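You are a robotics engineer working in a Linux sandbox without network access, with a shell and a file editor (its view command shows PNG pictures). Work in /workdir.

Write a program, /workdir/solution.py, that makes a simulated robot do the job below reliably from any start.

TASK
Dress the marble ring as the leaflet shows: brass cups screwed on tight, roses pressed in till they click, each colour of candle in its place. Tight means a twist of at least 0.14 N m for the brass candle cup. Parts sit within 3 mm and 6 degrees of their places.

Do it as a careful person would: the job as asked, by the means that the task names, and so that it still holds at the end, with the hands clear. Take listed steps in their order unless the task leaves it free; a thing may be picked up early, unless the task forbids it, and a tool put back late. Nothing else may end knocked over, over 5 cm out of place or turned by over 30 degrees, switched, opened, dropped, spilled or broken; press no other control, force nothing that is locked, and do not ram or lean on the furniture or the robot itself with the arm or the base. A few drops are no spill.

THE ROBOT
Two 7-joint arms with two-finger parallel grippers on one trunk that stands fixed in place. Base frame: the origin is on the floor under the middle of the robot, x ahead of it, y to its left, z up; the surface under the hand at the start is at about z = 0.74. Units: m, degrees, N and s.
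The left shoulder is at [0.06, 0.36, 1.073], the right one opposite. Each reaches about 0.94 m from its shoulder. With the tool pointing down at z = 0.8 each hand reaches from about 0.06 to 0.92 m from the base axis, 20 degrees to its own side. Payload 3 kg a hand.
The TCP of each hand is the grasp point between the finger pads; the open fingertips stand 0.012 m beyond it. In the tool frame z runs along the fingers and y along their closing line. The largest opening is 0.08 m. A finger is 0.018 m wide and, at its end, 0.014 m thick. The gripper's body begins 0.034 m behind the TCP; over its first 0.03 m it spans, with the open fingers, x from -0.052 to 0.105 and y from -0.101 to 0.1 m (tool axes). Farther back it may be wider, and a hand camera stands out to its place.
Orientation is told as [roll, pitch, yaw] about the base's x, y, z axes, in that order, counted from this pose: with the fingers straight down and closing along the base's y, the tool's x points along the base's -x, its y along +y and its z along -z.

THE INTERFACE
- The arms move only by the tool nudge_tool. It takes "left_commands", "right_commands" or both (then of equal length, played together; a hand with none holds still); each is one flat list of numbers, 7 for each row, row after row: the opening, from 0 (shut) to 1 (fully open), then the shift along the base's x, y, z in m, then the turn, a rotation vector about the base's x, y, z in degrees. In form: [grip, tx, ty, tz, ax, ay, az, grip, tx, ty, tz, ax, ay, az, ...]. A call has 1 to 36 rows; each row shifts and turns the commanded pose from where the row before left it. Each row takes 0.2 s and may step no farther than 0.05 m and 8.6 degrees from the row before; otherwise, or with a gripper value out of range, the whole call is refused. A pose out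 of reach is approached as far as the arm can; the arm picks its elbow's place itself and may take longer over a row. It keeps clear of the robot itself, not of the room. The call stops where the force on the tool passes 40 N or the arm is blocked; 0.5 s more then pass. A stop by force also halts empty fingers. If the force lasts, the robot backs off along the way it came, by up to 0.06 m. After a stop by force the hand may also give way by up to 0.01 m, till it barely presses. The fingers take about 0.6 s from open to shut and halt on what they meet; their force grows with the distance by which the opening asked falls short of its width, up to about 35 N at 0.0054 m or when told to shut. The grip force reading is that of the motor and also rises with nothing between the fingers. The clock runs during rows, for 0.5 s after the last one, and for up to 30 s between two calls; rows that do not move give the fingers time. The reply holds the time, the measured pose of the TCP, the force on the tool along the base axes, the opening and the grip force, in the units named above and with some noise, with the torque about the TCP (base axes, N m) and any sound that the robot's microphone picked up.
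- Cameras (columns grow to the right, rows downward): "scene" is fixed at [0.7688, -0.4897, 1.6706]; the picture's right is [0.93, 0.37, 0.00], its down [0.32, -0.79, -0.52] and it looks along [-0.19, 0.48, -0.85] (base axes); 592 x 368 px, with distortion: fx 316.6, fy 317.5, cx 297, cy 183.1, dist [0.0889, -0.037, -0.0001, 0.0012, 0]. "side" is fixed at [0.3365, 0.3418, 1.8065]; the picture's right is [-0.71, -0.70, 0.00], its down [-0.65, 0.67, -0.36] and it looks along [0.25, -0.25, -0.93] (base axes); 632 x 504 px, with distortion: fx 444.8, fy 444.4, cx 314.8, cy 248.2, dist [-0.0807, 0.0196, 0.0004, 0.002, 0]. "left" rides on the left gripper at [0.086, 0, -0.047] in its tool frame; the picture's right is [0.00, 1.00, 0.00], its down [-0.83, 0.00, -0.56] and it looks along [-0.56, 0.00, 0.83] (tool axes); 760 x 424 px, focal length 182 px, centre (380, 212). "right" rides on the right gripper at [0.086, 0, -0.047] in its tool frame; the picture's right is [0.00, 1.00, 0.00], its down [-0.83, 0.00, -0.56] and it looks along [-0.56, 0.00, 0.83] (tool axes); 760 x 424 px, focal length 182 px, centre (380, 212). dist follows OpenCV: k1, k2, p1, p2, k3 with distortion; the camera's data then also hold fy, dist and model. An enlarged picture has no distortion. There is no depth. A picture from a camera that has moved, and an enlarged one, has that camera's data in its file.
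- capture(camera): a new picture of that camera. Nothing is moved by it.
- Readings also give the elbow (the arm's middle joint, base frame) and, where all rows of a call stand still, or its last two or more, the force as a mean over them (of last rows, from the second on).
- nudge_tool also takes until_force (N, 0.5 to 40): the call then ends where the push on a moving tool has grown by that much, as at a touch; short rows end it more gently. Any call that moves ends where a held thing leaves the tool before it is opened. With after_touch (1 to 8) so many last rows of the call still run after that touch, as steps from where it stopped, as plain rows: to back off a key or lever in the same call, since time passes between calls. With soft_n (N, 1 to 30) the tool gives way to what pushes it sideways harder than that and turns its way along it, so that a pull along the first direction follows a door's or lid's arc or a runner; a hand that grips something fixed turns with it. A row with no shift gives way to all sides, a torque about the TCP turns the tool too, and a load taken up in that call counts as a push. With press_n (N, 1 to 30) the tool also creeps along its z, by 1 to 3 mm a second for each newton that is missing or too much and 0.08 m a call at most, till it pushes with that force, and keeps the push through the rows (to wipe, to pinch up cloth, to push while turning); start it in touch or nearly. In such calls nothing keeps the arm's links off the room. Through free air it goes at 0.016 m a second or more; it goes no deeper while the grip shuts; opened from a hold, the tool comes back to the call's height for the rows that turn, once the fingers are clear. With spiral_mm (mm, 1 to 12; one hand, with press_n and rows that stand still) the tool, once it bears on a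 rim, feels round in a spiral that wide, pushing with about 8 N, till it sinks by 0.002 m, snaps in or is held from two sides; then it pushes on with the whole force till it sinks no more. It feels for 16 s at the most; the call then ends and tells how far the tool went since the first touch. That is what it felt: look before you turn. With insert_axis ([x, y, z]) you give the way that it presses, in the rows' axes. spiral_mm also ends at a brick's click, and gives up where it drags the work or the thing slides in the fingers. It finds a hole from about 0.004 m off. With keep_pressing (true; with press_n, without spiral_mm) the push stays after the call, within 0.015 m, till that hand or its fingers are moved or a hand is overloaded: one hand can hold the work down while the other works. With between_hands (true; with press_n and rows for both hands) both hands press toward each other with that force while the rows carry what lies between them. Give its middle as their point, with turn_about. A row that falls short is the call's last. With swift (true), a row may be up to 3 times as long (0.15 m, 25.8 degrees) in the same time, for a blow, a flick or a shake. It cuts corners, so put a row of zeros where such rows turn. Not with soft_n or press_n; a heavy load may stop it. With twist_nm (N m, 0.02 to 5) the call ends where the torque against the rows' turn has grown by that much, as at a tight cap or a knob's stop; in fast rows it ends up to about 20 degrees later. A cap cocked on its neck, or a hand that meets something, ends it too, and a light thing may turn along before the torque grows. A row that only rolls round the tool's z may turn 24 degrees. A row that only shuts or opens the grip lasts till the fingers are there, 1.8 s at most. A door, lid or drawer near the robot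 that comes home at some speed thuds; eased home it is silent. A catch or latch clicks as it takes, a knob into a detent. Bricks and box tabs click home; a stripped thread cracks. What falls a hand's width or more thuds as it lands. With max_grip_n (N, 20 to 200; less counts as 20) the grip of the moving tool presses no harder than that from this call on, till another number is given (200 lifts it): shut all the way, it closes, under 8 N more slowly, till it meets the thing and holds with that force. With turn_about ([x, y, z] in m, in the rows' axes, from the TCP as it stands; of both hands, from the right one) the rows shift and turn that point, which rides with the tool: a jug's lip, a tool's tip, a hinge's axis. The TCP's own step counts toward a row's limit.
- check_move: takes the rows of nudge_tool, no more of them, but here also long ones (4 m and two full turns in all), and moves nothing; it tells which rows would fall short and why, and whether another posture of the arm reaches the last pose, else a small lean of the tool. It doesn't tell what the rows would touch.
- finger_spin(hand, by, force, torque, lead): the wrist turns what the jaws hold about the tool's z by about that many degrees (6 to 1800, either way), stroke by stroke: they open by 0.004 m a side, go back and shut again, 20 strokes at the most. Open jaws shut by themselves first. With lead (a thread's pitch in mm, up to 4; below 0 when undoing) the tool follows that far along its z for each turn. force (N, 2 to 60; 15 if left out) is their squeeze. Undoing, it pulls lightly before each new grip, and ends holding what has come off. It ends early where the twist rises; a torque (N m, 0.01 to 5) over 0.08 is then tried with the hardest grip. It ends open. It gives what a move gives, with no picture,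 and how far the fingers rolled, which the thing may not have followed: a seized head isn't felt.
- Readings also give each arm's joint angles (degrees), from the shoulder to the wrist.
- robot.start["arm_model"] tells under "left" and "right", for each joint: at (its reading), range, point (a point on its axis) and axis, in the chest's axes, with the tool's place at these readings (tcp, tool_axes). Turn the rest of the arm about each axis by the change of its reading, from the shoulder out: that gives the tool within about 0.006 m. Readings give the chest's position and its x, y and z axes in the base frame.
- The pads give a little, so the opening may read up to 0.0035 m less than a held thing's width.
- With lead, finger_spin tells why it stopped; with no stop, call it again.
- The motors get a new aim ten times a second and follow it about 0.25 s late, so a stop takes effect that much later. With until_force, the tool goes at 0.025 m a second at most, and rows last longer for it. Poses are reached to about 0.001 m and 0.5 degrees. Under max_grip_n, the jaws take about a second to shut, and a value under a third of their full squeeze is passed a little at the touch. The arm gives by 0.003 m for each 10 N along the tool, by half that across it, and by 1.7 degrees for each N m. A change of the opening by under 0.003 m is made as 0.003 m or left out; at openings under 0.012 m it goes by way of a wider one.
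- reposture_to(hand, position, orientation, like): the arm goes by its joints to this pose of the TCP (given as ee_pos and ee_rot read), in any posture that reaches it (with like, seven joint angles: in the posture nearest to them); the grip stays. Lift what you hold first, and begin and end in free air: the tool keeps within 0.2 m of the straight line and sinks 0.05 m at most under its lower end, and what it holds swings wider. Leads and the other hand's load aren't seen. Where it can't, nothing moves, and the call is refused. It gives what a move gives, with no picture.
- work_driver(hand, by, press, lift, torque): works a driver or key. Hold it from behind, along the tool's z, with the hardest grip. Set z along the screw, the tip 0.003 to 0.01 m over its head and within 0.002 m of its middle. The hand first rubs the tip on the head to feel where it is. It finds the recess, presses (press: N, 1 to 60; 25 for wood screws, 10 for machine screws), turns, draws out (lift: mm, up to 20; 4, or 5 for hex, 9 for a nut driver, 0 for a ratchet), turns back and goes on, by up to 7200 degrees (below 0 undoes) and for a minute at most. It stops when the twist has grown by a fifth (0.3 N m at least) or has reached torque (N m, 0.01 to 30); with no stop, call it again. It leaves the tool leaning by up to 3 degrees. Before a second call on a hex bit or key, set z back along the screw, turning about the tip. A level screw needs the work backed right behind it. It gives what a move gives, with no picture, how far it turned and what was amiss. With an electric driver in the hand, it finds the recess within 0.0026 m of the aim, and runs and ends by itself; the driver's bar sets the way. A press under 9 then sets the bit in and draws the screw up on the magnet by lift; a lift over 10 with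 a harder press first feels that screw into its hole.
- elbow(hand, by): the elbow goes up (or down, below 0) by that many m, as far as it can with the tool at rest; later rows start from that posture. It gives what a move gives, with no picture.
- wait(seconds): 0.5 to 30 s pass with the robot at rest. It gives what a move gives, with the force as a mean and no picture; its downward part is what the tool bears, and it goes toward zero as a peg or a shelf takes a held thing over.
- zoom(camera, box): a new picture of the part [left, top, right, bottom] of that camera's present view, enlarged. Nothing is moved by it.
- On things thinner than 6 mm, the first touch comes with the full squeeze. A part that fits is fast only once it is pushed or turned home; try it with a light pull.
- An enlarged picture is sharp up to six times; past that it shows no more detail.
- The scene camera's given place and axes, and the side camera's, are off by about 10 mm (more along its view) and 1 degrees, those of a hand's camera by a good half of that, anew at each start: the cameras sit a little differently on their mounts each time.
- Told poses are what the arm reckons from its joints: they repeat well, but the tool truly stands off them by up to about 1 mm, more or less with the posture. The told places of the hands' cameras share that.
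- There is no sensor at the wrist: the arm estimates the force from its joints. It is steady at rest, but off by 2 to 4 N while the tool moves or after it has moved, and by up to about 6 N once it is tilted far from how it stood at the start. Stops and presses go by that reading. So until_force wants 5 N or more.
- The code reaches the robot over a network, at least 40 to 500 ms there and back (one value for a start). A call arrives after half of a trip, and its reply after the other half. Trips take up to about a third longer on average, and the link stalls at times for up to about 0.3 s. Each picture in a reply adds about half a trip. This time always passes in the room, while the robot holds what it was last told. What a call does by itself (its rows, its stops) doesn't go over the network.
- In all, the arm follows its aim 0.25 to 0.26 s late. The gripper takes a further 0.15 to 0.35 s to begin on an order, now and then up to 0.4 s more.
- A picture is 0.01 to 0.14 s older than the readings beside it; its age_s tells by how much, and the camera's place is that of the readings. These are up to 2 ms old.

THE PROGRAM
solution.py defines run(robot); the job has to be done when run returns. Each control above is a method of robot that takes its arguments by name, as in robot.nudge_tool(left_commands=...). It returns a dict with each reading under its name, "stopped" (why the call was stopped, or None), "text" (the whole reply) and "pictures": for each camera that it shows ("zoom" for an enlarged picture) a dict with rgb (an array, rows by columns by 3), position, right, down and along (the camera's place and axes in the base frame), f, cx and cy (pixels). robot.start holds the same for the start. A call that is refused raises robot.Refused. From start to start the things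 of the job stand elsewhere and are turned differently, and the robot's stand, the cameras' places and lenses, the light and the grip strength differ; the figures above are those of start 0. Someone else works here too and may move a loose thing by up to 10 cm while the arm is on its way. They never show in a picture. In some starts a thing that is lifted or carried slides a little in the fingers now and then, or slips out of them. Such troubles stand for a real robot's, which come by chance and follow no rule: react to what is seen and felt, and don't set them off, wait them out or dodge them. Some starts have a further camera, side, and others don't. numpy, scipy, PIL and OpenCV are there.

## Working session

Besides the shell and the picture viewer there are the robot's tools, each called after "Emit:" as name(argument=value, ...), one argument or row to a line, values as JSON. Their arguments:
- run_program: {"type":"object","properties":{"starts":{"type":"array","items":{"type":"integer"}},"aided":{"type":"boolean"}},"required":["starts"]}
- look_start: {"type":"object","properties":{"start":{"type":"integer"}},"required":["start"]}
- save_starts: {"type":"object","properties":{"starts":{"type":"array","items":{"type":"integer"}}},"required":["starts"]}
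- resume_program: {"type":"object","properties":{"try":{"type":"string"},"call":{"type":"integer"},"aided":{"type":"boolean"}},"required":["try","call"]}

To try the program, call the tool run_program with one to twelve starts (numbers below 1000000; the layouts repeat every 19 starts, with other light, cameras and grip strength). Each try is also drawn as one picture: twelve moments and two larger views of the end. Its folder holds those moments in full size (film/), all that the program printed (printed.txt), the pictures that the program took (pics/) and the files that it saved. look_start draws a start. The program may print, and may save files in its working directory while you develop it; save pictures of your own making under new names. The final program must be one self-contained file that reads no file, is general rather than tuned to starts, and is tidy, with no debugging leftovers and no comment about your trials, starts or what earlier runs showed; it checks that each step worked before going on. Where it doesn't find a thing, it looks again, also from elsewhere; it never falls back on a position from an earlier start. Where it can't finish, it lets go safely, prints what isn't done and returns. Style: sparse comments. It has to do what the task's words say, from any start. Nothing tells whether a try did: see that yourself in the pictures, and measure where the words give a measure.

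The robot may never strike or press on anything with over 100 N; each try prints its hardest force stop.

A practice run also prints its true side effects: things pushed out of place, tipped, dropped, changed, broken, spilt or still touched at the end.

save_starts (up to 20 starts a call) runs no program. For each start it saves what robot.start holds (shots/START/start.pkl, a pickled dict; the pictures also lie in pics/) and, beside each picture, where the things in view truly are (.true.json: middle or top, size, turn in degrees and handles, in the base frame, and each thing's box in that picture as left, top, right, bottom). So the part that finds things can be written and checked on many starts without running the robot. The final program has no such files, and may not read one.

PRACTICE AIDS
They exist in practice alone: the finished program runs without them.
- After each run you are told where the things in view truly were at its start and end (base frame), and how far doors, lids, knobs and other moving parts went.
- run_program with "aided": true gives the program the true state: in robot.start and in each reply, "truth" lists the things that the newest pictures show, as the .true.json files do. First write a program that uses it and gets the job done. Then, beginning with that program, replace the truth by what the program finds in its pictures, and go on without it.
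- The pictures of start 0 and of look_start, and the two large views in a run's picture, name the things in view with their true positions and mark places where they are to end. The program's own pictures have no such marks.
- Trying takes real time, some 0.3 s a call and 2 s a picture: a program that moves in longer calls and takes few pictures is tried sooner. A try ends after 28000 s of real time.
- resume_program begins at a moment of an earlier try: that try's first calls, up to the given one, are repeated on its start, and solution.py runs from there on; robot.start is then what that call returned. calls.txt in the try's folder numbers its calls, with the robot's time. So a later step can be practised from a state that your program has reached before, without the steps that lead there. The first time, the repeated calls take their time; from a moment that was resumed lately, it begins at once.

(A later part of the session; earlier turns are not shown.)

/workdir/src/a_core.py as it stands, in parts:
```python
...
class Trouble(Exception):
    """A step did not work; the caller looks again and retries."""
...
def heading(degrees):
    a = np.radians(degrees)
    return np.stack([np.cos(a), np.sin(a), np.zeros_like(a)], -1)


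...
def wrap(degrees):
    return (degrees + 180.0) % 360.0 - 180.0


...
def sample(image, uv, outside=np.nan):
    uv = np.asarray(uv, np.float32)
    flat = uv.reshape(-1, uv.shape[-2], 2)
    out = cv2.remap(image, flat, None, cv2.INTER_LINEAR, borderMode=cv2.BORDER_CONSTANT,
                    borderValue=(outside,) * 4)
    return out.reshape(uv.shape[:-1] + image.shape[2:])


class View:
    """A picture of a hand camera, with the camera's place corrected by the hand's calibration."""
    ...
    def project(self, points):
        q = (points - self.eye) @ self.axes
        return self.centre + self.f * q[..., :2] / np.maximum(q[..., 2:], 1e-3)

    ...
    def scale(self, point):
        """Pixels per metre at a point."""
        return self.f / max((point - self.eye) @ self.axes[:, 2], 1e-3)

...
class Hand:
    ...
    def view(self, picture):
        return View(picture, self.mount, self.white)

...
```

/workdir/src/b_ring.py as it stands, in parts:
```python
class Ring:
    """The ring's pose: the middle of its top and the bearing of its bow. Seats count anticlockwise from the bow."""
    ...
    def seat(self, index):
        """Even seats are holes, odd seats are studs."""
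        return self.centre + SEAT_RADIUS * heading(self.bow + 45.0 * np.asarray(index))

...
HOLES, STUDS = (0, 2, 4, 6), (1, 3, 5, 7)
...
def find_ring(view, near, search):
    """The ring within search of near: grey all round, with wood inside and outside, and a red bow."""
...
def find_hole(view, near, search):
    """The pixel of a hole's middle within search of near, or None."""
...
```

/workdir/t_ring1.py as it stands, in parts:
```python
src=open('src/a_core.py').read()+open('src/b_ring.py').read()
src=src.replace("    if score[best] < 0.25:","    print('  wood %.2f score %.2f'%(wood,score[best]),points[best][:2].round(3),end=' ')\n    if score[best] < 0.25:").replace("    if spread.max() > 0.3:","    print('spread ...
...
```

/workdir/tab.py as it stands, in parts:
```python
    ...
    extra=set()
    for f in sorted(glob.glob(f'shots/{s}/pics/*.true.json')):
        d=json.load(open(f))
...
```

Emit:
run_program(
  starts=[0,1,2,3,4,5,6,7,8,9],
  aided=true,
)

```text
start 0: the program ran to its end; ended at 119 s after 70 calls; force stops 0; side effects: none; picture: runs/012_start0/film.png
truly, at the start (base frame, m): red dinner candle middle [0.488, -0.057, 0.776], turned -133.0 degrees; yellow dinner candle middle [0.666, -0.12, 0.796], turned -72.0 degrees; green dinner candle middle [0.717, -0.28, 0.806], turned -72.0 degrees; purple dinner candle middle [0.683, -0.173, 0.816], turned -72.0 degrees; brass candle cup middle [0.654, 0.186, 0.755], turned 174.0 degrees; brass candle cup middle [0.657, 0.341, 0.755], turned -123.0 degrees; brass candle cup middle [0.649, -0.386, 0.755], turned -143.0 degrees; brass candle cup middle [0.818, -0.275, 0.755], turned 80.0 degrees; pink wax rose middle [0.721, 0.507, 0.757], turned 48.0 degrees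; pink wax rose middle [0.659, 0.434, 0.757], turned 80.0 degrees; pink wax rose middle [0.502, 0.197, 0.757], turned 166.0 degrees; pink wax rose middle [0.615, 0.26, 0.757], turned -11.0 degrees; candle block middle [0.692, -0.2, 0.757], turned -72.0 degrees; rose rack middle [0.73, 0.3, 0.75], turned -90.0 degrees; yellow wax cake wedge middle [0.625, -0.465, 0.763], turned 110.0 degrees; marble ring middle [0.684, 0.04, 0.756], turned -90.0 degrees
truly, at the end (base frame, m): red dinner candle middle [0.488, -0.057, 0.776], turned -133.0 degrees; yellow dinner candle middle [0.666, -0.12, 0.796], turned -72.0 degrees; green dinner candle middle [0.717, -0.28, 0.806], turned -72.0 degrees; purple dinner candle middle [0.683, -0.173, 0.816], turned -72.0 degrees; brass candle cup middle [0.654, 0.186, 0.755], turned 174.0 degrees; brass candle cup middle [0.657, 0.341, 0.755], turned -123.0 degrees; brass candle cup middle [0.649, -0.386, 0.755], turned -143.0 degrees; brass candle cup middle [0.818, -0.275, 0.755], turned 80.0 degrees; pink wax rose middle [0.721, 0.507, 0.757], turned 48.0 degrees; pink wax rose middle [0.659, 0.434, 0.757], turned 80.0 degrees; pink wax rose middle [0.502, 0.197, 0.757], turned 166.0 degrees; pink wax rose middle [0.615, 0.26, 0.757], turned -11.0 degrees; yellow wax cake wedge middle [0.625, -0.465, 0.763], turned 110.0 degrees; pink wax cake wedge middle [0.62, -0.565, 0.763], turned 80.0 degrees

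start 1: the program ran to its end; ended at 144 s after 70 calls; force stops 0; side effects: none; picture: runs/012_start1/film.png
truly, at the start (base frame, m): red dinner candle middle [0.657, -0.206, 0.776], turned 136.0 degrees; yellow dinner candle middle [0.535, -0.163, 0.796], turned -94.0 degrees; green dinner candle middle [0.525, -0.331, 0.806], turned -94.0 degrees; purple dinner candle middle [0.532, -0.219, 0.816], turned -94.0 degrees; brass candle cup middle [0.395, 0.076, 0.755], turned 84.0 degrees; brass candle cup middle [0.433, 0.263, 0.755], turned -47.0 degrees; brass candle cup middle [0.424, 0.016, 0.755], turned 57.0 degrees; brass candle cup middle [0.759, -0.308, 0.755], turned -169.0 degrees; pink wax rose middle [0.526, 0.37, 0.757], turned 156.0 degrees; pink wax rose middle [0.736, 0.311, 0.757], turned 87.0 degrees; pink wax rose middle [0.425, 0.188, 0.757], turned 107.0 degrees; pink wax rose middle [0.655, 0.462, 0.757], turned 3.0 degrees; rose rack middle [0.63, 0.3, 0.75], turned -90.0 degrees; candle block middle [0.53, -0.247, 0.757], turned -94.0 degrees; cream centre candle middle [0.625, -0.46, 0.785], turned -90.0 degrees; marble ring middle [0.584, 0.04, 0.756], turned -90.0 degrees
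truly, at the end (base frame, m): red dinner candle middle [0.657, -0.206, 0.776], turned 136.0 degrees; yellow dinner candle middle [0.535, -0.163, 0.796], turned -94.0 degrees; green dinner candle middle [0.525, -0.331, 0.806], turned -94.0 degrees; purple dinner candle middle [0.532, -0.219, 0.816], turned -94.0 degrees; brass candle cup middle [0.395, 0.076, 0.755], turned 84.0 degrees; brass candle cup middle [0.433, 0.263, 0.755], turned -47.0 degrees; brass candle cup middle [0.424, 0.016, 0.755], turned 57.0 degrees; brass candle cup middle [0.759, -0.308, 0.755], turned -169.0 degrees; pink wax rose middle [0.526, 0.37, 0.757], turned 156.0 degrees; pink wax rose middle [0.736, 0.311, 0.757], turned 87.0 degrees; pink wax rose middle [0.425, 0.188, 0.757], turned 107.0 degrees; pink wax rose middle [0.655, 0.462, 0.757], turned 3.0 degrees; yellow wax cake wedge middle [0.525, -0.465, 0.763], turned 110.0 degrees; pink wax cake wedge middle [0.52, -0.565, 0.763], turned 80.0 degrees; cream centre candle middle [0.625, -0.46, 0.785], turned -90.0 degrees; candle block middle [0.53, -0.247, 0.757], turned -94.0 degrees

start 2: the program ran to its end; ended at 114 s after 70 calls; force stops 0; side effects: none; picture: runs/012_start2/film.png
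truly, at the start (base frame, m): red dinner candle middle [0.543, 0.004, 0.776], turned 92.0 degrees; yellow dinner candle middle [0.628, -0.125, 0.796], turned -73.0 degrees; green dinner candle middle [0.677, -0.286, 0.806], turned -73.0 degrees; purple dinner candle middle [0.645, -0.179, 0.816], turned -73.0 degrees; brass candle cup middle [0.846, 0.269, 0.755], turned 118.0 degrees; brass candle cup middle [0.804, 0.199, 0.755], turned -25.0 degrees; brass candle cup middle [0.464, -0.134, 0.755], turned -108.0 degrees; brass candle cup middle [0.641, -0.397, 0.755], turned 79.0 degrees; pink wax rose middle [0.542, 0.279, 0.757], turned 121.0 degrees; pink wax rose middle [0.67, 0.291, 0.757], turned 165.0 degrees; pink wax rose middle [0.59, 0.391, 0.757], turned -172.0 degrees; pink wax rose middle [0.621, 0.187, 0.757], turned 56.0 degrees; candle block middle [0.653, -0.206, 0.757], turned -73.0 degrees; rose rack middle [0.73, 0.3, 0.75], turned -90.0 degrees; marble ring middle [0.684, 0.04, 0.756], turned -90.0 degrees; yellow wax cake wedge middle [0.625, -0.465, 0.763], turned 110.0 degrees
truly, at the end (base frame, m): red dinner candle middle [0.543, 0.004, 0.776], turned 92.0 degrees; yellow dinner candle middle [0.628, -0.125, 0.796], turned -73.0 degrees; green dinner candle middle [0.677, -0.286, 0.806], turned -73.0 degrees; purple dinner candle middle [0.645, -0.179, 0.816], turned -73.0 degrees; brass candle cup middle [0.846, 0.269, 0.755], turned 118.0 degrees; brass candle cup middle [0.804, 0.199, 0.755], turned -25.0 degrees; brass candle cup middle [0.464, -0.134, 0.755], turned -108.0 degrees; brass candle cup middle [0.641, -0.397, 0.755], turned 79.0 degrees; pink wax rose middle [0.542, 0.279, 0.757], turned 121.0 degrees; pink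 wax rose middle [0.67, 0.291, 0.757], turned 165.0 degrees; pink wax rose middle [0.59, 0.391, 0.757], turned -172.0 degrees; pink wax rose middle [0.621, 0.187, 0.757], turned 56.0 degrees; yellow wax cake wedge middle [0.625, -0.465, 0.763], turned 110.0 degrees; pink wax cake wedge middle [0.62, -0.565, 0.763], turned 80.0 degrees

start 3: the program ran to its end; ended at 127 s after 70 calls; force stops 0; side effects: none; picture: runs/012_start3/film.png
truly, at the start (base frame, m): red dinner candle middle [0.708, -0.231, 0.776], turned -47.0 degrees; yellow dinner candle middle [0.601, -0.17, 0.796], turned -85.0 degrees; green dinner candle middle [0.617, -0.338, 0.806], turned -85.0 degrees; purple dinner candle middle [0.607, -0.226, 0.816], turned -85.0 degrees; brass candle cup middle [0.43, 0.23, 0.755], turned 50.0 degrees; brass candle cup middle [0.675, 0.451, 0.755], turned -155.0 degrees; brass candle cup middle [0.747, -0.356, 0.755], turned -140.0 degrees; brass candle cup middle [0.516, -0.252, 0.755], turned 70.0 degrees; pink wax rose middle [0.486, 0.275, 0.757], turned 13.0 degrees; pink wax rose middle [0.814, 0.317, 0.757], turned -21.0 degrees; pink wax rose middle [0.499, 0.222, 0.757], turned -94.0 degrees; pink wax rose middle [0.733, 0.143, 0.757], turned -26.0 degrees; rose rack middle [0.63, 0.25, 0.75], turned -90.0 degrees; yellow wax cake wedge middle [0.525, -0.515, 0.763], turned 110.0 degrees; candle block middle [0.609, -0.254, 0.757], turned -85.0 degrees; cream centre candle middle [0.625, -0.51, 0.785], turned -90.0 degrees
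truly, at the end (base frame, m): red dinner candle middle [0.708, -0.231, 0.776], turned -47.0 degrees; yellow dinner candle middle [0.601, -0.17, 0.796], turned -85.0 degrees; green dinner candle middle [0.617, -0.338, 0.806], turned -85.0 degrees; purple dinner candle middle [0.607, -0.226, 0.816], turned -85.0 degrees; brass candle cup middle [0.43, 0.23, 0.755], turned 50.0 degrees; brass candle cup middle [0.675, 0.451, 0.755], turned -155.0 degrees; brass candle cup middle [0.747, -0.356, 0.755], turned -140.0 degrees; brass candle cup middle [0.516, -0.252, 0.755], turned 70.0 degrees; pink wax rose middle [0.486, 0.275, 0.757], turned 13.0 degrees; pink wax rose middle [0.814, 0.317, 0.757], turned -21.0 degrees; pink wax rose middle [0.499, 0.222, 0.757], turned -94.0 degrees; pink wax rose middle [0.733, 0.143, 0.757], turned -26.0 degrees; yellow wax cake wedge middle [0.525, -0.515, 0.763], turned 110.0 degrees; pink wax cake wedge middle [0.52, -0.615, 0.763], turned 80.0 degrees; cream centre candle middle [0.625, -0.51, 0.785], turned -90.0 degrees; brown wax cake wedge middle [0.625, -0.61, 0.763], turned 60.0 degrees

start 4: the program ran to its end; ended at 114 s after 70 calls; force stops 0; side effects: none; picture: runs/012_start4/film.png
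truly, at the start (base frame, m): red dinner candle middle [0.502, -0.199, 0.776], turned -143.0 degrees; yellow dinner candle middle [0.678, -0.175, 0.796], turned -103.0 degrees; green dinner candle middle [0.641, -0.339, 0.806], turned -103.0 degrees; purple dinner candle middle [0.666, -0.23, 0.816], turned -103.0 degrees; brass candle cup middle [0.701, 0.172, 0.755], turned -149.0 degrees; brass candle cup middle [0.514, 0.138, 0.755], turned -129.0 degrees; brass candle cup middle [0.465, -0.283, 0.755], turned 132.0 degrees; brass candle cup middle [0.791, -0.325, 0.755], turned -107.0 degrees; pink wax rose middle [0.562, 0.214, 0.757], turned -122.0 degrees; pink wax rose middle [0.38, 0.023, 0.757], turned 85.0 degrees; pink wax rose middle [0.448, 0.15, 0.757], turned 117.0 degrees; pink wax rose middle [0.74, 0.315, 0.757], turned 130.0 degrees; yellow wax cake wedge middle [0.525, -0.515, 0.763], turned 110.0 degrees; marble ring middle [0.584, -0.01, 0.756], turned -90.0 degrees; cream centre candle middle [0.625, -0.51, 0.785], turned -90.0 degrees; rose rack middle [0.63, 0.25, 0.75], turned -90.0 degrees
truly, at the end (base frame, m): red dinner candle middle [0.502, -0.199, 0.776], turned -143.0 degrees; yellow dinner candle middle [0.678, -0.175, 0.796], turned -103.0 degrees; green dinner candle middle [0.641, -0.339, 0.806], turned -103.0 degrees; purple dinner candle middle [0.666, -0.23, 0.816], turned -103.0 degrees; brass candle cup middle [0.701, 0.172, 0.755], turned -149.0 degrees; brass candle cup middle [0.514, 0.138, 0.755], turned -129.0 degrees; brass candle cup middle [0.465, -0.283, 0.755], turned 132.0 degrees; brass candle cup middle [0.791, -0.325, 0.755], turned -107.0 degrees; pink wax rose middle [0.562, 0.214, 0.757], turned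 -122.0 degrees; pink wax rose middle [0.38, 0.023, 0.757], turned 85.0 degrees; pink wax rose middle [0.448, 0.15, 0.757], turned 117.0 degrees; pink wax rose middle [0.74, 0.315, 0.757], turned 130.0 degrees; yellow wax cake wedge middle [0.525, -0.515, 0.763], turned 110.0 degrees; pink wax cake wedge middle [0.52, -0.615, 0.763], turned 80.0 degrees; cream centre candle middle [0.625, -0.51, 0.785], turned -90.0 degrees; brown wax cake wedge middle [0.625, -0.61, 0.763], turned 60.0 degrees

start 5: the program ran to its end; ended at 110 s after 70 calls; force stops 0; side effects: none; picture: runs/012_start5/film.png
truly, at the start (base frame, m): red dinner candle middle [0.549, -0.277, 0.776], turned 86.0 degrees; yellow dinner candle middle [0.651, -0.117, 0.796], turned -96.0 degrees; green dinner candle middle [0.635, -0.285, 0.806], turned -96.0 degrees; purple dinner candle middle [0.646, -0.173, 0.816], turned -96.0 degrees; brass candle cup middle [0.727, 0.236, 0.755], turned -121.0 degrees; brass candle cup middle [0.417, 0.287, 0.755], turned -172.0 degrees; brass candle cup middle [0.681, -0.052, 0.755], turned -110.0 degrees; brass candle cup middle [0.72, -0.175, 0.755], turned -139.0 degrees; pink wax rose middle [0.41, 0.178, 0.757], turned 143.0 degrees; pink wax rose middle [0.506, 0.324, 0.757], turned -75.0 degrees; pink wax rose middle [0.589, 0.502, 0.757], turned 88.0 degrees; pink wax rose middle [0.765, 0.475, 0.757], turned 121.0 degrees; marble ring middle [0.584, 0.09, 0.756], turned -90.0 degrees; rose rack middle [0.63, 0.35, 0.75], turned -90.0 degrees; candle block middle [0.643, -0.201, 0.757], turned -96.0 degrees; leaflet middle [0.872, 0.077, 0.873], turned -92.0 degrees
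truly, at the end (base frame, m): red dinner candle middle [0.549, -0.277, 0.776], turned 86.0 degrees; yellow dinner candle middle [0.651, -0.117, 0.796], turned -96.0 degrees; green dinner candle middle [0.635, -0.285, 0.806], turned -96.0 degrees; purple dinner candle middle [0.646, -0.173, 0.816], turned -96.0 degrees; brass candle cup middle [0.727, 0.236, 0.755], turned -121.0 degrees; brass candle cup middle [0.417, 0.287, 0.755], turned -172.0 degrees; brass candle cup middle [0.681, -0.052, 0.755], turned -110.0 degrees; brass candle cup middle [0.72, -0.175, 0.755], turned -139.0 degrees; pink wax rose middle [0.41, 0.178, 0.757], turned 143.0 degrees; pink wax rose middle [0.506, 0.324, 0.757], turned -75.0 degrees; pink wax rose middle [0.589, 0.502, 0.757], turned 88.0 degrees; pink wax rose middle [0.765, 0.475, 0.757], turned 121.0 degrees; yellow wax cake wedge middle [0.525, -0.415, 0.763], turned 110.0 degrees; pink wax cake wedge middle [0.52, -0.515, 0.763], turned 80.0 degrees; cream centre candle middle [0.625, -0.41, 0.785], turned -90.0 degrees; brown wax cake wedge middle [0.625, -0.51, 0.763], turned 60.0 degrees

start 6: the program ran to its end; ended at 120 s after 70 calls; force stops 0; side effects: none; picture: runs/012_start6/film.png
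truly, at the start (base frame, m): red dinner candle middle [0.47, -0.21, 0.776], turned 98.0 degrees; yellow dinner candle middle [0.644, -0.257, 0.796], turned -98.0 degrees; green dinner candle middle [0.62, -0.423, 0.806], turned -98.0 degrees; purple dinner candle middle [0.636, -0.312, 0.816], turned -98.0 degrees; brass candle cup middle [0.759, 0.132, 0.755], turned 36.0 degrees; brass candle cup middle [0.42, 0.097, 0.755], turned 93.0 degrees; brass candle cup middle [0.437, -0.399, 0.755], turned 22.0 degrees; brass candle cup middle [0.51, -0.323, 0.755], turned 121.0 degrees; pink wax rose middle [0.52, 0.326, 0.757], turned -5.0 degrees; pink wax rose middle [0.787, 0.251, 0.757], turned 126.0 degrees; pink wax rose middle [0.706, 0.17, 0.757], turned 96.0 degrees; pink wax rose middle [0.513, 0.126, 0.757], turned 104.0 degrees; cream centre candle middle [0.625, -0.56, 0.785], turned -90.0 degrees; yellow wax cake wedge middle [0.525, -0.565, 0.763], turned 110.0 degrees; candle block middle [0.632, -0.34, 0.757], turned -98.0 degrees; rose rack middle [0.63, 0.2, 0.75], turned -90.0 degrees
truly, at the end (base frame, m): red dinner candle middle [0.47, -0.21, 0.776], turned 98.0 degrees; yellow dinner candle middle [0.644, -0.257, 0.796], turned -98.0 degrees; green dinner candle middle [0.62, -0.423, 0.806], turned -98.0 degrees; purple dinner candle middle [0.636, -0.312, 0.816], turned -98.0 degrees; brass candle cup middle [0.759, 0.132, 0.755], turned 36.0 degrees; brass candle cup middle [0.42, 0.097, 0.755], turned 93.0 degrees; brass candle cup middle [0.437, -0.399, 0.755], turned 22.0 degrees; brass candle cup middle [0.51, -0.323, 0.755], turned 121.0 degrees; pink wax rose middle [0.52, 0.326, 0.757], turned -5.0 degrees; pink wax rose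 middle [0.787, 0.251, 0.757], turned 126.0 degrees; pink wax rose middle [0.706, 0.17, 0.757], turned 96.0 degrees; pink wax rose middle [0.513, 0.126, 0.757], turned 104.0 degrees; yellow wax cake wedge middle [0.525, -0.565, 0.763], turned 110.0 degrees; pink wax cake wedge middle [0.52, -0.665, 0.763], turned 80.0 degrees; cream centre candle middle [0.625, -0.56, 0.785], turned -90.0 degrees; candle block middle [0.632, -0.34, 0.757], turned -98.0 degrees

start 7: the program ran to its end; ended at 133 s after 70 calls; force stops 0; side effects: none; picture: runs/012_start7/film.png
truly, at the start (base frame, m): red dinner candle middle [0.685, -0.302, 0.776], turned -44.0 degrees; yellow dinner candle middle [0.563, -0.222, 0.796], turned -72.0 degrees; green dinner candle middle [0.616, -0.381, 0.806], turned -72.0 degrees; purple dinner candle middle [0.581, -0.275, 0.816], turned -72.0 degrees; brass candle cup middle [0.721, 0.225, 0.755], turned -177.0 degrees; brass candle cup middle [0.734, 0.391, 0.755], turned 141.0 degrees; brass candle cup middle [0.431, -0.295, 0.755], turned 24.0 degrees; brass candle cup middle [0.739, -0.426, 0.755], turned 163.0 degrees; pink wax rose middle [0.349, 0.168, 0.757], turned 20.0 degrees; pink wax rose middle [0.656, 0.348, 0.757], turned 162.0 degrees; pink wax rose middle [0.338, 0.084, 0.757], turned 27.0 degrees; pink wax rose middle [0.688, -0.217, 0.757], turned -78.0 degrees; candle block middle [0.59, -0.302, 0.757], turned -72.0 degrees; rose rack middle [0.63, 0.2, 0.75], turned -90.0 degrees; yellow wax cake wedge middle [0.525, -0.565, 0.763], turned 110.0 degrees; marble ring middle [0.584, -0.06, 0.756], turned -90.0 degrees
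truly, at the end (base frame, m): red dinner candle middle [0.685, -0.302, 0.776], turned -44.0 degrees; yellow dinner candle middle [0.563, -0.222, 0.796], turned -72.0 degrees; green dinner candle middle [0.616, -0.381, 0.806], turned -72.0 degrees; purple dinner candle middle [0.581, -0.275, 0.816], turned -72.0 degrees; brass candle cup middle [0.721, 0.225, 0.755], turned -177.0 degrees; brass candle cup middle [0.734, 0.391, 0.755], turned 141.0 degrees; brass candle cup middle [0.431, -0.295, 0.755], turned 24.0 degrees; brass candle cup middle [0.739, -0.426, 0.755], turned 163.0 degrees; pink wax rose middle [0.349, 0.168, 0.757], turned 20.0 degrees; pink wax rose middle [0.656, 0.348, 0.757], turned 162.0 degrees; pink wax rose middle [0.338, 0.084, 0.757], turned 27.0 degrees; pink wax rose middle [0.688, -0.217, 0.757], turned -78.0 degrees; yellow wax cake wedge middle [0.525, -0.565, 0.763], turned 110.0 degrees; pink wax cake wedge middle [0.52, -0.665, 0.763], turned 80.0 degrees; cream centre candle middle [0.625, -0.56, 0.785], turned -90.0 degrees; candle block middle [0.59, -0.302, 0.757], turned -72.0 degrees

start 8: the program ran to its end; ended at 115 s after 70 calls; force stops 0; side effects: none; picture: runs/012_start8/film.png
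truly, at the start (base frame, m): red dinner candle middle [0.513, -0.141, 0.776], turned 8.0 degrees; yellow dinner candle middle [0.632, -0.118, 0.796], turned -91.0 degrees; green dinner candle middle [0.63, -0.286, 0.806], turned -91.0 degrees; purple dinner candle middle [0.632, -0.174, 0.816], turned -91.0 degrees; brass candle cup middle [0.414, -0.097, 0.755], turned -38.0 degrees; brass candle cup middle [0.449, 0.242, 0.755], turned 138.0 degrees; brass candle cup middle [0.762, -0.209, 0.755], turned 108.0 degrees; brass candle cup middle [0.442, -0.176, 0.755], turned 106.0 degrees; pink wax rose middle [0.527, 0.36, 0.757], turned 88.0 degrees; pink wax rose middle [0.708, 0.215, 0.757], turned 30.0 degrees; pink wax rose middle [0.457, 0.363, 0.757], turned -34.0 degrees; pink wax rose middle [0.388, 0.113, 0.757], turned 128.0 degrees; rose rack middle [0.63, 0.3, 0.75], turned -90.0 degrees; candle block middle [0.631, -0.202, 0.757], turned -91.0 degrees; marble ring middle [0.584, 0.04, 0.756], turned -90.0 degrees; yellow wax cake wedge middle [0.525, -0.465, 0.763], turned 110.0 degrees
truly, at the end (base frame, m): red dinner candle middle [0.513, -0.141, 0.776], turned 8.0 degrees; yellow dinner candle middle [0.632, -0.118, 0.796], turned -91.0 degrees; green dinner candle middle [0.63, -0.286, 0.806], turned -91.0 degrees; purple dinner candle middle [0.632, -0.174, 0.816], turned -91.0 degrees; brass candle cup middle [0.414, -0.097, 0.755], turned -38.0 degrees; brass candle cup middle [0.449, 0.242, 0.755], turned 138.0 degrees; brass candle cup middle [0.762, -0.209, 0.755], turned 108.0 degrees; brass candle cup middle [0.442, -0.176, 0.755], turned 106.0 degrees; pink wax rose middle [0.527, 0.36, 0.757], turned 88.0 degrees; pink wax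 rose middle [0.708, 0.215, 0.757], turned 30.0 degrees; pink wax rose middle [0.457, 0.363, 0.757], turned -34.0 degrees; pink wax rose middle [0.388, 0.113, 0.757], turned 128.0 degrees; yellow wax cake wedge middle [0.525, -0.465, 0.763], turned 110.0 degrees; pink wax cake wedge middle [0.52, -0.565, 0.763], turned 80.0 degrees; cream centre candle middle [0.625, -0.46, 0.785], turned -90.0 degrees; brown wax cake wedge middle [0.625, -0.56, 0.763], turned 60.0 degrees

start 9: the program ran to its end; ended at 117 s after 70 calls; force stops 0; side effects: none; picture: runs/012_start9/film.png
truly, at the start (base frame, m): red dinner candle middle [0.492, 0.114, 0.776], turned 53.0 degrees; yellow dinner candle middle [0.512, -0.092, 0.796], turned -60.0 degrees; green dinner candle middle [0.596, -0.237, 0.806], turned -60.0 degrees; purple dinner candle middle [0.54, -0.14, 0.816], turned -60.0 degrees; brass candle cup middle [0.497, 0.406, 0.755], turned -3.0 degrees; brass candle cup middle [0.578, 0.366, 0.755], turned -157.0 degrees; brass candle cup middle [0.675, -0.252, 0.755], turned -132.0 degrees; brass candle cup middle [0.583, -0.317, 0.755], turned -166.0 degrees; pink wax rose middle [0.761, 0.491, 0.757], turned 41.0 degrees; pink wax rose middle [0.612, 0.246, 0.757], turned -155.0 degrees; pink wax rose middle [0.526, 0.264, 0.757], turned 57.0 degrees; pink wax rose middle [0.782, 0.224, 0.757], turned 55.0 degrees; cream centre candle middle [0.675, -0.41, 0.785], turned -90.0 degrees; candle block middle [0.554, -0.165, 0.757], turned -60.0 degrees; yellow wax cake wedge middle [0.575, -0.415, 0.763], turned 110.0 degrees; rose rack middle [0.68, 0.35, 0.75], turned -90.0 degrees
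truly, at the end (base frame, m): red dinner candle middle [0.492, 0.114, 0.776], turned 53.0 degrees; yellow dinner candle middle [0.512, -0.092, 0.796], turned -60.0 degrees; green dinner candle middle [0.596, -0.237, 0.806], turned -60.0 degrees; purple dinner candle middle [0.54, -0.14, 0.816], turned -60.0 degrees; brass candle cup middle [0.497, 0.406, 0.755], turned -3.0 degrees; brass candle cup middle [0.578, 0.366, 0.755], turned -157.0 degrees; brass candle cup middle [0.675, -0.252, 0.755], turned -132.0 degrees; brass candle cup middle [0.583, -0.317, 0.755], turned -166.0 degrees; pink wax rose middle [0.761, 0.491, 0.757], turned 41.0 degrees; pink wax rose middle [0.612, 0.246, 0.757], turned -155.0 degrees; pink wax rose middle [0.526, 0.264, 0.757], turned 57.0 degrees; pink wax rose middle [0.782, 0.224, 0.757], turned 55.0 degrees; yellow wax cake wedge middle [0.575, -0.415, 0.763], turned 110.0 degrees; pink wax cake wedge middle [0.57, -0.515, 0.763], turned 80.0 degrees; cream centre candle middle [0.675, -0.41, 0.785], turned -90.0 degrees; brown wax cake wedge middle [0.675, -0.51, 0.763], turned 60.0 degrees
```

```bash
cd /workdir; ls runs; du -sh runs
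```

```text
002_start1
003_start0
004_start0
005_start1
005_start4
006_start0
007_start0
008_start0
009_start0
010_start0
011_start0
012_start0
012_start1
012_start2
012_start3
012_start4
012_start5
012_start6
012_start7
012_start8
012_start9
611M	runs
```

```bash
cd /workdir; du -sh runs/012_start0/*; df -h /workdir | tail -1; cat >> src/b_ring.py <<'E'


def hole_sightings(views, ring, search):
    found = [(view, index, find_hole(view, ring.seat(index), search)) for view in views for index in HOLES]
    return [entry for entry in found if entry[2] is not None]


def misses(view, point, pixel):
    return (view.project(point) - pixel) / view.scale(point)


def fit_mount(pictures, white, ring):
    """The camera's true place on the hand, and the ring, from the holes as seen from several sides."""
    state = np.array([0, 0, 0, 0, 0, 0, *ring.centre, np.radians(ring.bow)])
    spread = np.array([0.005, 0.005, 0.012, 0.02, 0.02, 0.02])

    def unpack(x):
        return [View(picture, x[:6], white) for picture in pictures], Ring(x[6:9], np.degrees(x[9]))

    def residuals(x):
        views, ring = unpack(x)
        errors = [misses(views[k], ring.seat(index), pixel) / 0.0003 for k, index, pixel in sightings]
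        return np.concatenate([*errors, x[:6] / spread])

    for search in (0.022, 0.005):
        views, ring = unpack(state)
        sightings = [(views.index(view), *rest) for view, *rest in hole_sightings(views, ring, search)]
        if len(sightings) < 3 * len(pictures):
            raise Trouble("the ring's holes are not seen")
        fit = least_squares(residuals, state, loss="soft_l1", x_scale=0.001)
        state = fit.x
    if np.percentile(np.abs(fit.fun), 85) > 2.5:
        raise Trouble("the views of the ring disagree")
    return state[:6], unpack(state)[1]


def marble_white(view, ring):
    points = ring.centre + np.linspace(0.06, 0.095, 8)[:, None, None] * heading(np.arange(0.0, 360.0, 5.0))
    white = np.nanmedian(sample(view.rgb.astype(np.float32), view.project(points)).reshape(-1, 3), axis=0)
    return white / white[1]
E
cat > t_cal.py <<'E'
src=open('src/a_core.py').read()+open('src/b_ring.py').read()
src=src.replace("    return state[:6], unpack","    print(len(sightings),'p85 %.2f'%np.percentile(np.abs(fit.fun), 85),end=' ')\n    return state[:6], unpack")
exec(src)
import pickle,time,glob,json,re
CAL={}
for d in sorted(glob.glob('runs/01[23]_start*'),key=lambda d:int(d.split('start')[1])):
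    s=int(d.split('start')[1]); D=pickle.load(open(d+'/data.pkl','rb'))
    T={}
    for f in glob.glob(f'shots/{s}/pics/*.true.json'):
        for t in json.load(open(f))['things']: T[t['name']]=t
    true=np.array(T['rose rack']['centre'])+[-0.04,-0.26,0.014]
    for side in('left','right'):
        t=time.time()
        pics=[p for sd,p,_,_ in D['cal'] if sd==side]
        v=View(pics[0],np.zeros(6),np.ones(3)); r=find_ring(v,D['ring0'][0],0.04)
        print(s,side,end=' ')
        w=marble_white(v,r)
        try: m,r=fit_mount(pics,w,r)
        except Trouble as e: print(e); continue
        CAL[s,side]=(m,w,r.centre,r.bow)
        print((m[:3]*1000).round(1),np.degrees(m[3:]).round(1),'ring',((r.centre-true)*1000).round(1),round(wrap(r.bow-180),1),'touch %.1f'%((D['touch'].get(side,0)-0.776)*1000),w.round(2),round(time.time()-t,1))
pickle.dump(CAL,open('cal.pkl','wb'))
E
python t_cal.py
```

```text
4.0K	runs/012_start0/calls.txt
26M	runs/012_start0/data.pkl
3.1M	runs/012_start0/film
1.6M	runs/012_start0/film.png
14M	runs/012_start0/pics
0	runs/012_start0/printed.txt
16K	runs/012_start0/solution.py
/dev/vda        252G  2.1G   80G   3% /
0 left 20 p85 0.48 [-1.2 -2.5  0.3] [ 0.8 -0.1  0. ] ring [ 0.1  0.2 -5.4] 0.3 touch -0.2 [1.03 1.   0.95] 0.9
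0 right Traceback (most recent call last):
  File "/workdir/t_cal.py", line 17, in <module>
    w=marble_white(v,r)
  File "<string>", line 358, in marble_white
AttributeError: 'NoneType' object has no attribute 'centre'
```

```bash
cd /workdir; ls runs/012_start0/pics | grep png | wc -l; python - <<'E'
import pickle,cv2,numpy as np
D=pickle.load(open('runs/012_start0/data.pkl','rb'))
ims=[p['rgb'][::-1,::-1,::-1] for s,p,_,_ in D['cal']]+[p['rgb'][::-1,::-1,::-1] for s,p,_,_ in D['tips']]
print([i.shape for i in ims])
ims=[cv2.resize(i,(507,283)) for i in ims]
cv2.imwrite('v/a.png',np.vstack([np.hstack(ims[i*3:i*3+3]) for i in range(4)]))
E
```

```text
32
[(424, 760, 3), (424, 760, 3), (424, 760, 3), (424, 760, 3), (424, 760, 3), (424, 760, 3), (424, 760, 3), (424, 760, 3), (424, 760, 3), (424, 760, 3), (424, 760, 3), (424, 760, 3)]
```

View /workdir/v/a.png

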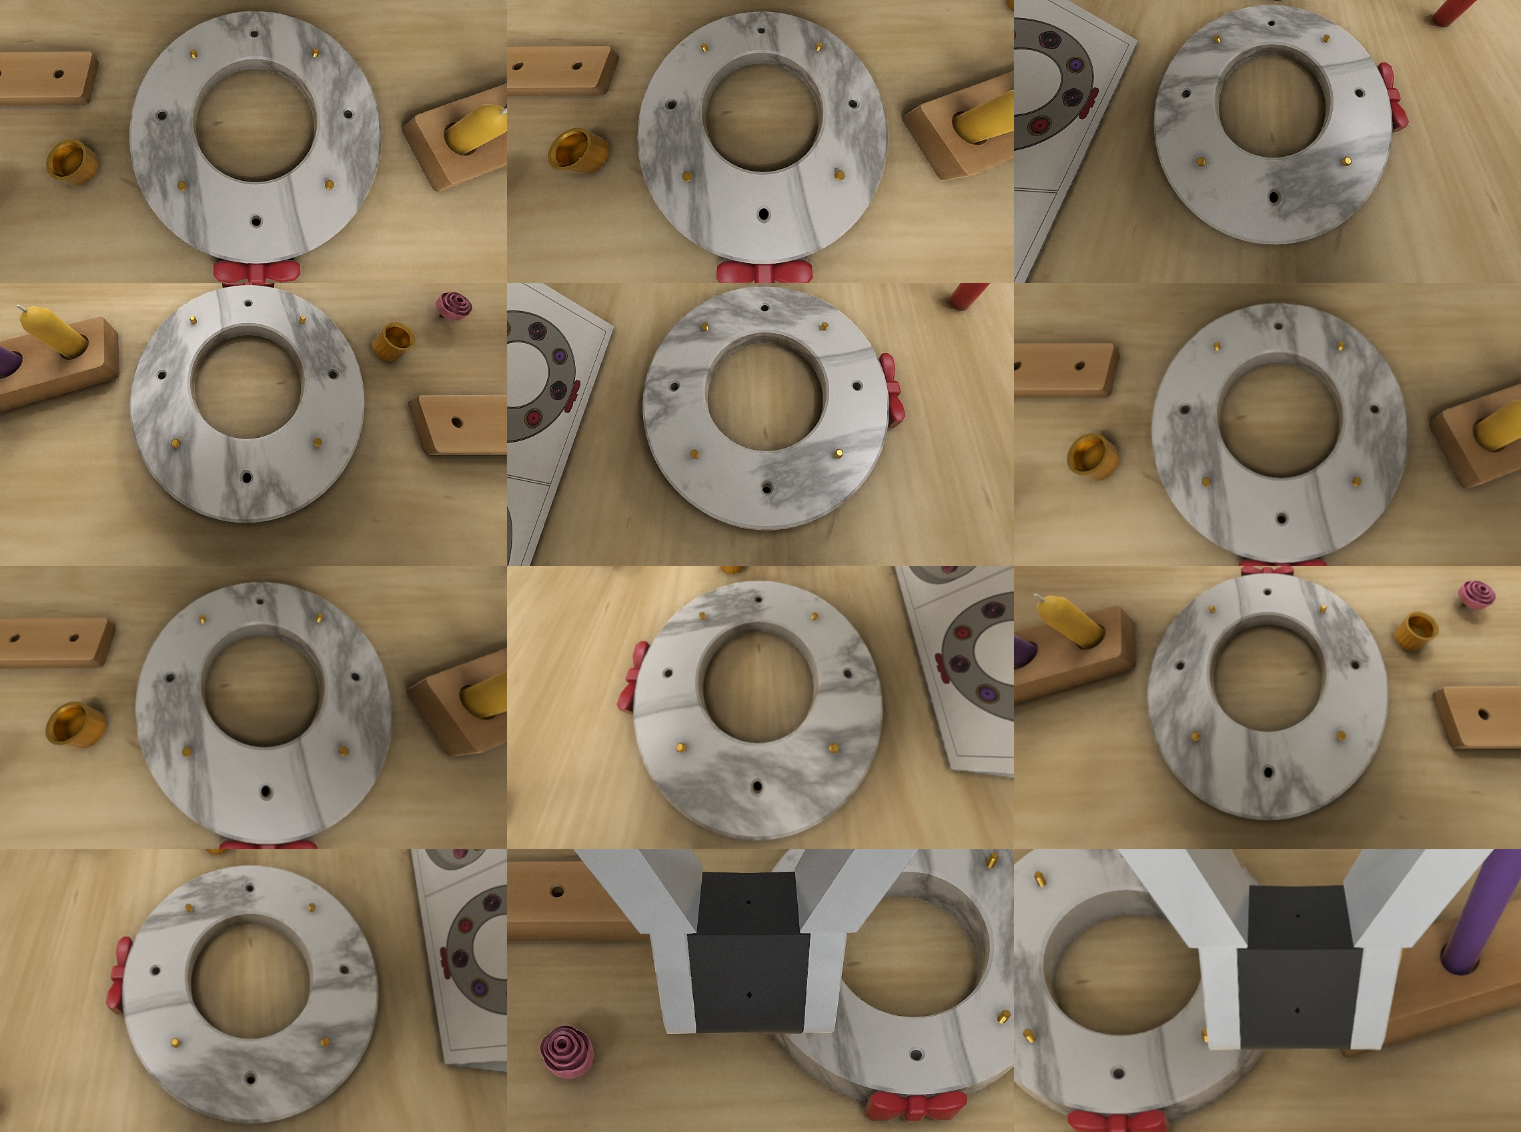

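```bash
cd /workdir; sed -i 's/r=find_ring(v,D\[.ring0.\]\[0\],0.04)/r=find_ring(v,D["ring0"][0],0.04) or Ring(*D["ring0"])/' t_cal.py; python t_cal.py
```

```text
0 left 20 p85 0.48 [-1.2 -2.5  0.3] [ 0.8 -0.1  0. ] ring [ 0.1  0.2 -5.4] 0.3 touch -0.2 [1.03 1.   0.95] 0.8
0 right 20 p85 0.54 [ 4.9 -2.   2.9] [-0.3 -0.1  0.2] ring [-0.3 -0.6 -4.6] -0.0 touch 0.2 [1.04 1.   0.93] 0.8
1 left 20 p85 0.47 [-1.5  0.1  0.7] [-0.3 -0.  -0.1] ring [-0.3  0.5  4.8] 0.3 touch 0.1 [1.   1.   0.96] 0.9
1 right 20 p85 0.31 [-0.9 -0.4  3.5] [ 0.2 -0.3 -0. ] ring [-0.3 -0.3  3.9] -0.1 touch 0.0 [1.03 1.   0.96] 0.9
2 left 20 p85 0.66 [4.2 0.5 6.1] [-0.6  0.4  0.1] ring [  0.7   0.3 -10.4] -0.4 touch -0.1 [1.01 1.   0.94] 0.8
2 right 20 p85 0.38 [3.1 0.7 2.4] [-0.4 -0.7 -0.4] ring [-0.3 -0.1 -1.5] 0.3 touch -0.1 [1.03 1.   0.94] 0.8
3 left 20 p85 0.54 [-5.3  1.2  5. ] [-0.1  0.3 -0.5] ring [ 0.1  0.1 -1.7] -0.1 touch 0.7 [0.97 1.   0.98] 0.8
3 right 20 p85 0.47 [-3.7  0.5 -2.1] [0.3 0.3 0.1] ring [0.5 0.2 3.2] 0.2 touch 0.5 [1.06 1.   0.91] 0.9
4 left 20 p85 0.72 [  1.7  -0.4 -12.1] [-0.1 -0.   1. ] ring [ 0.1 -0.5 -2.8] -0.7 touch 0.0 [0.99 1.   0.95] 0.9
4 right 20 p85 1.03 [-2.9 -3.8 -1.2] [-0.9 -0.9  0.3] ring [ 0.4  0.4 -9.3] -0.2 touch 0.7 [1.04 1.   0.93] 0.8
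5 left 20 p85 0.42 [ 5.3 -0.8 -5.2] [-0.6 -0.3 -0.1] ring [-0.  -0.6 13.8] -0.1 touch 0.2 [1.04 1.   0.92] 0.9
5 right 20 p85 0.49 [ 4.  -0.4  6.4] [-0.3 -0.2  0.5] ring [-0.4 -0.4 -1.4] 0.2 touch -0.1 [1.04 1.   0.96] 0.9
6 left 20 p85 0.73 [-3.8 -3.   0.9] [0.2 0.2 0.1] ring [-0.4 -1.5 -1.4] -0.4 touch 0.1 [1.07 1.   0.9 ] 0.9
6 right 20 p85 0.35 [-0.3 -0.9  4.3] [ 0.  -0.   0.1] ring [ 0.2  0.2 -1.6] -0.3 touch 0.5 [1.05 1.   0.9 ] 0.9
7 left 20 p85 0.65 [-3.8 -1.7 -4.3] [-0.3 -0.2  0.2] ring [-0.2 -0.5 -1.8] -0.1 touch 1.1 [0.99 1.   0.98] 0.9
7 right 20 p85 0.39 [1.1 2.  5. ] [0.1 0.4 0.1] ring [-0.4  0.4 -4.7] 0.1 touch 0.2 [1.01 1.   0.94] 0.9
8 left 20 p85 0.62 [ 1.3 -1.2 -5.1] [ 0.2  0.2 -0.3] ring [ 0.4 -0.1 -5.3] 0.2 touch 0.6 [1.   1.   0.95] 0.9
8 right 20 p85 0.76 [-3.8 -5.8  2.6] [-0.  -0.2  0.6] ring [ 0.3  0.1 -9.7] -0.1 touch 0.6 [1.01 1.   0.96] 0.9
9 left 20 p85 0.89 [2.9 0.5 6.8] [-0.4 -0.3  0.7] ring [  0.6   0.1 -13.1] -0.9 touch 0.4 [1.04 1.   0.92] 0.8
9 right 20 p85 0.56 [  0.8  -2.3 -14.2] [-0.4  0.1  0.3] ring [ 0.8 -0.1 -2.2] 0.2 touch 0.5 [0.97 1.   0.98] 0.9
```

```bash
cd /workdir; python - <<'E'
import pickle,cv2,numpy as np
D=pickle.load(open('runs/012_start7/data.pkl','rb'))
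ims=[p['rgb'][::-1,::-1,::-1] for s,p,_,_ in D['survey']]+[p['rgb'][::-1,::-1,::-1] for s,p,_,_ in D['leaf']][:3]
ims=[cv2.resize(i,(507,283),interpolation=cv2.INTER_AREA) for i in ims]
cv2.imwrite('v/a.png',np.vstack([np.hstack(ims[i*3:i*3+3]) for i in range(5)]))
E
```

```text
(no output)
```

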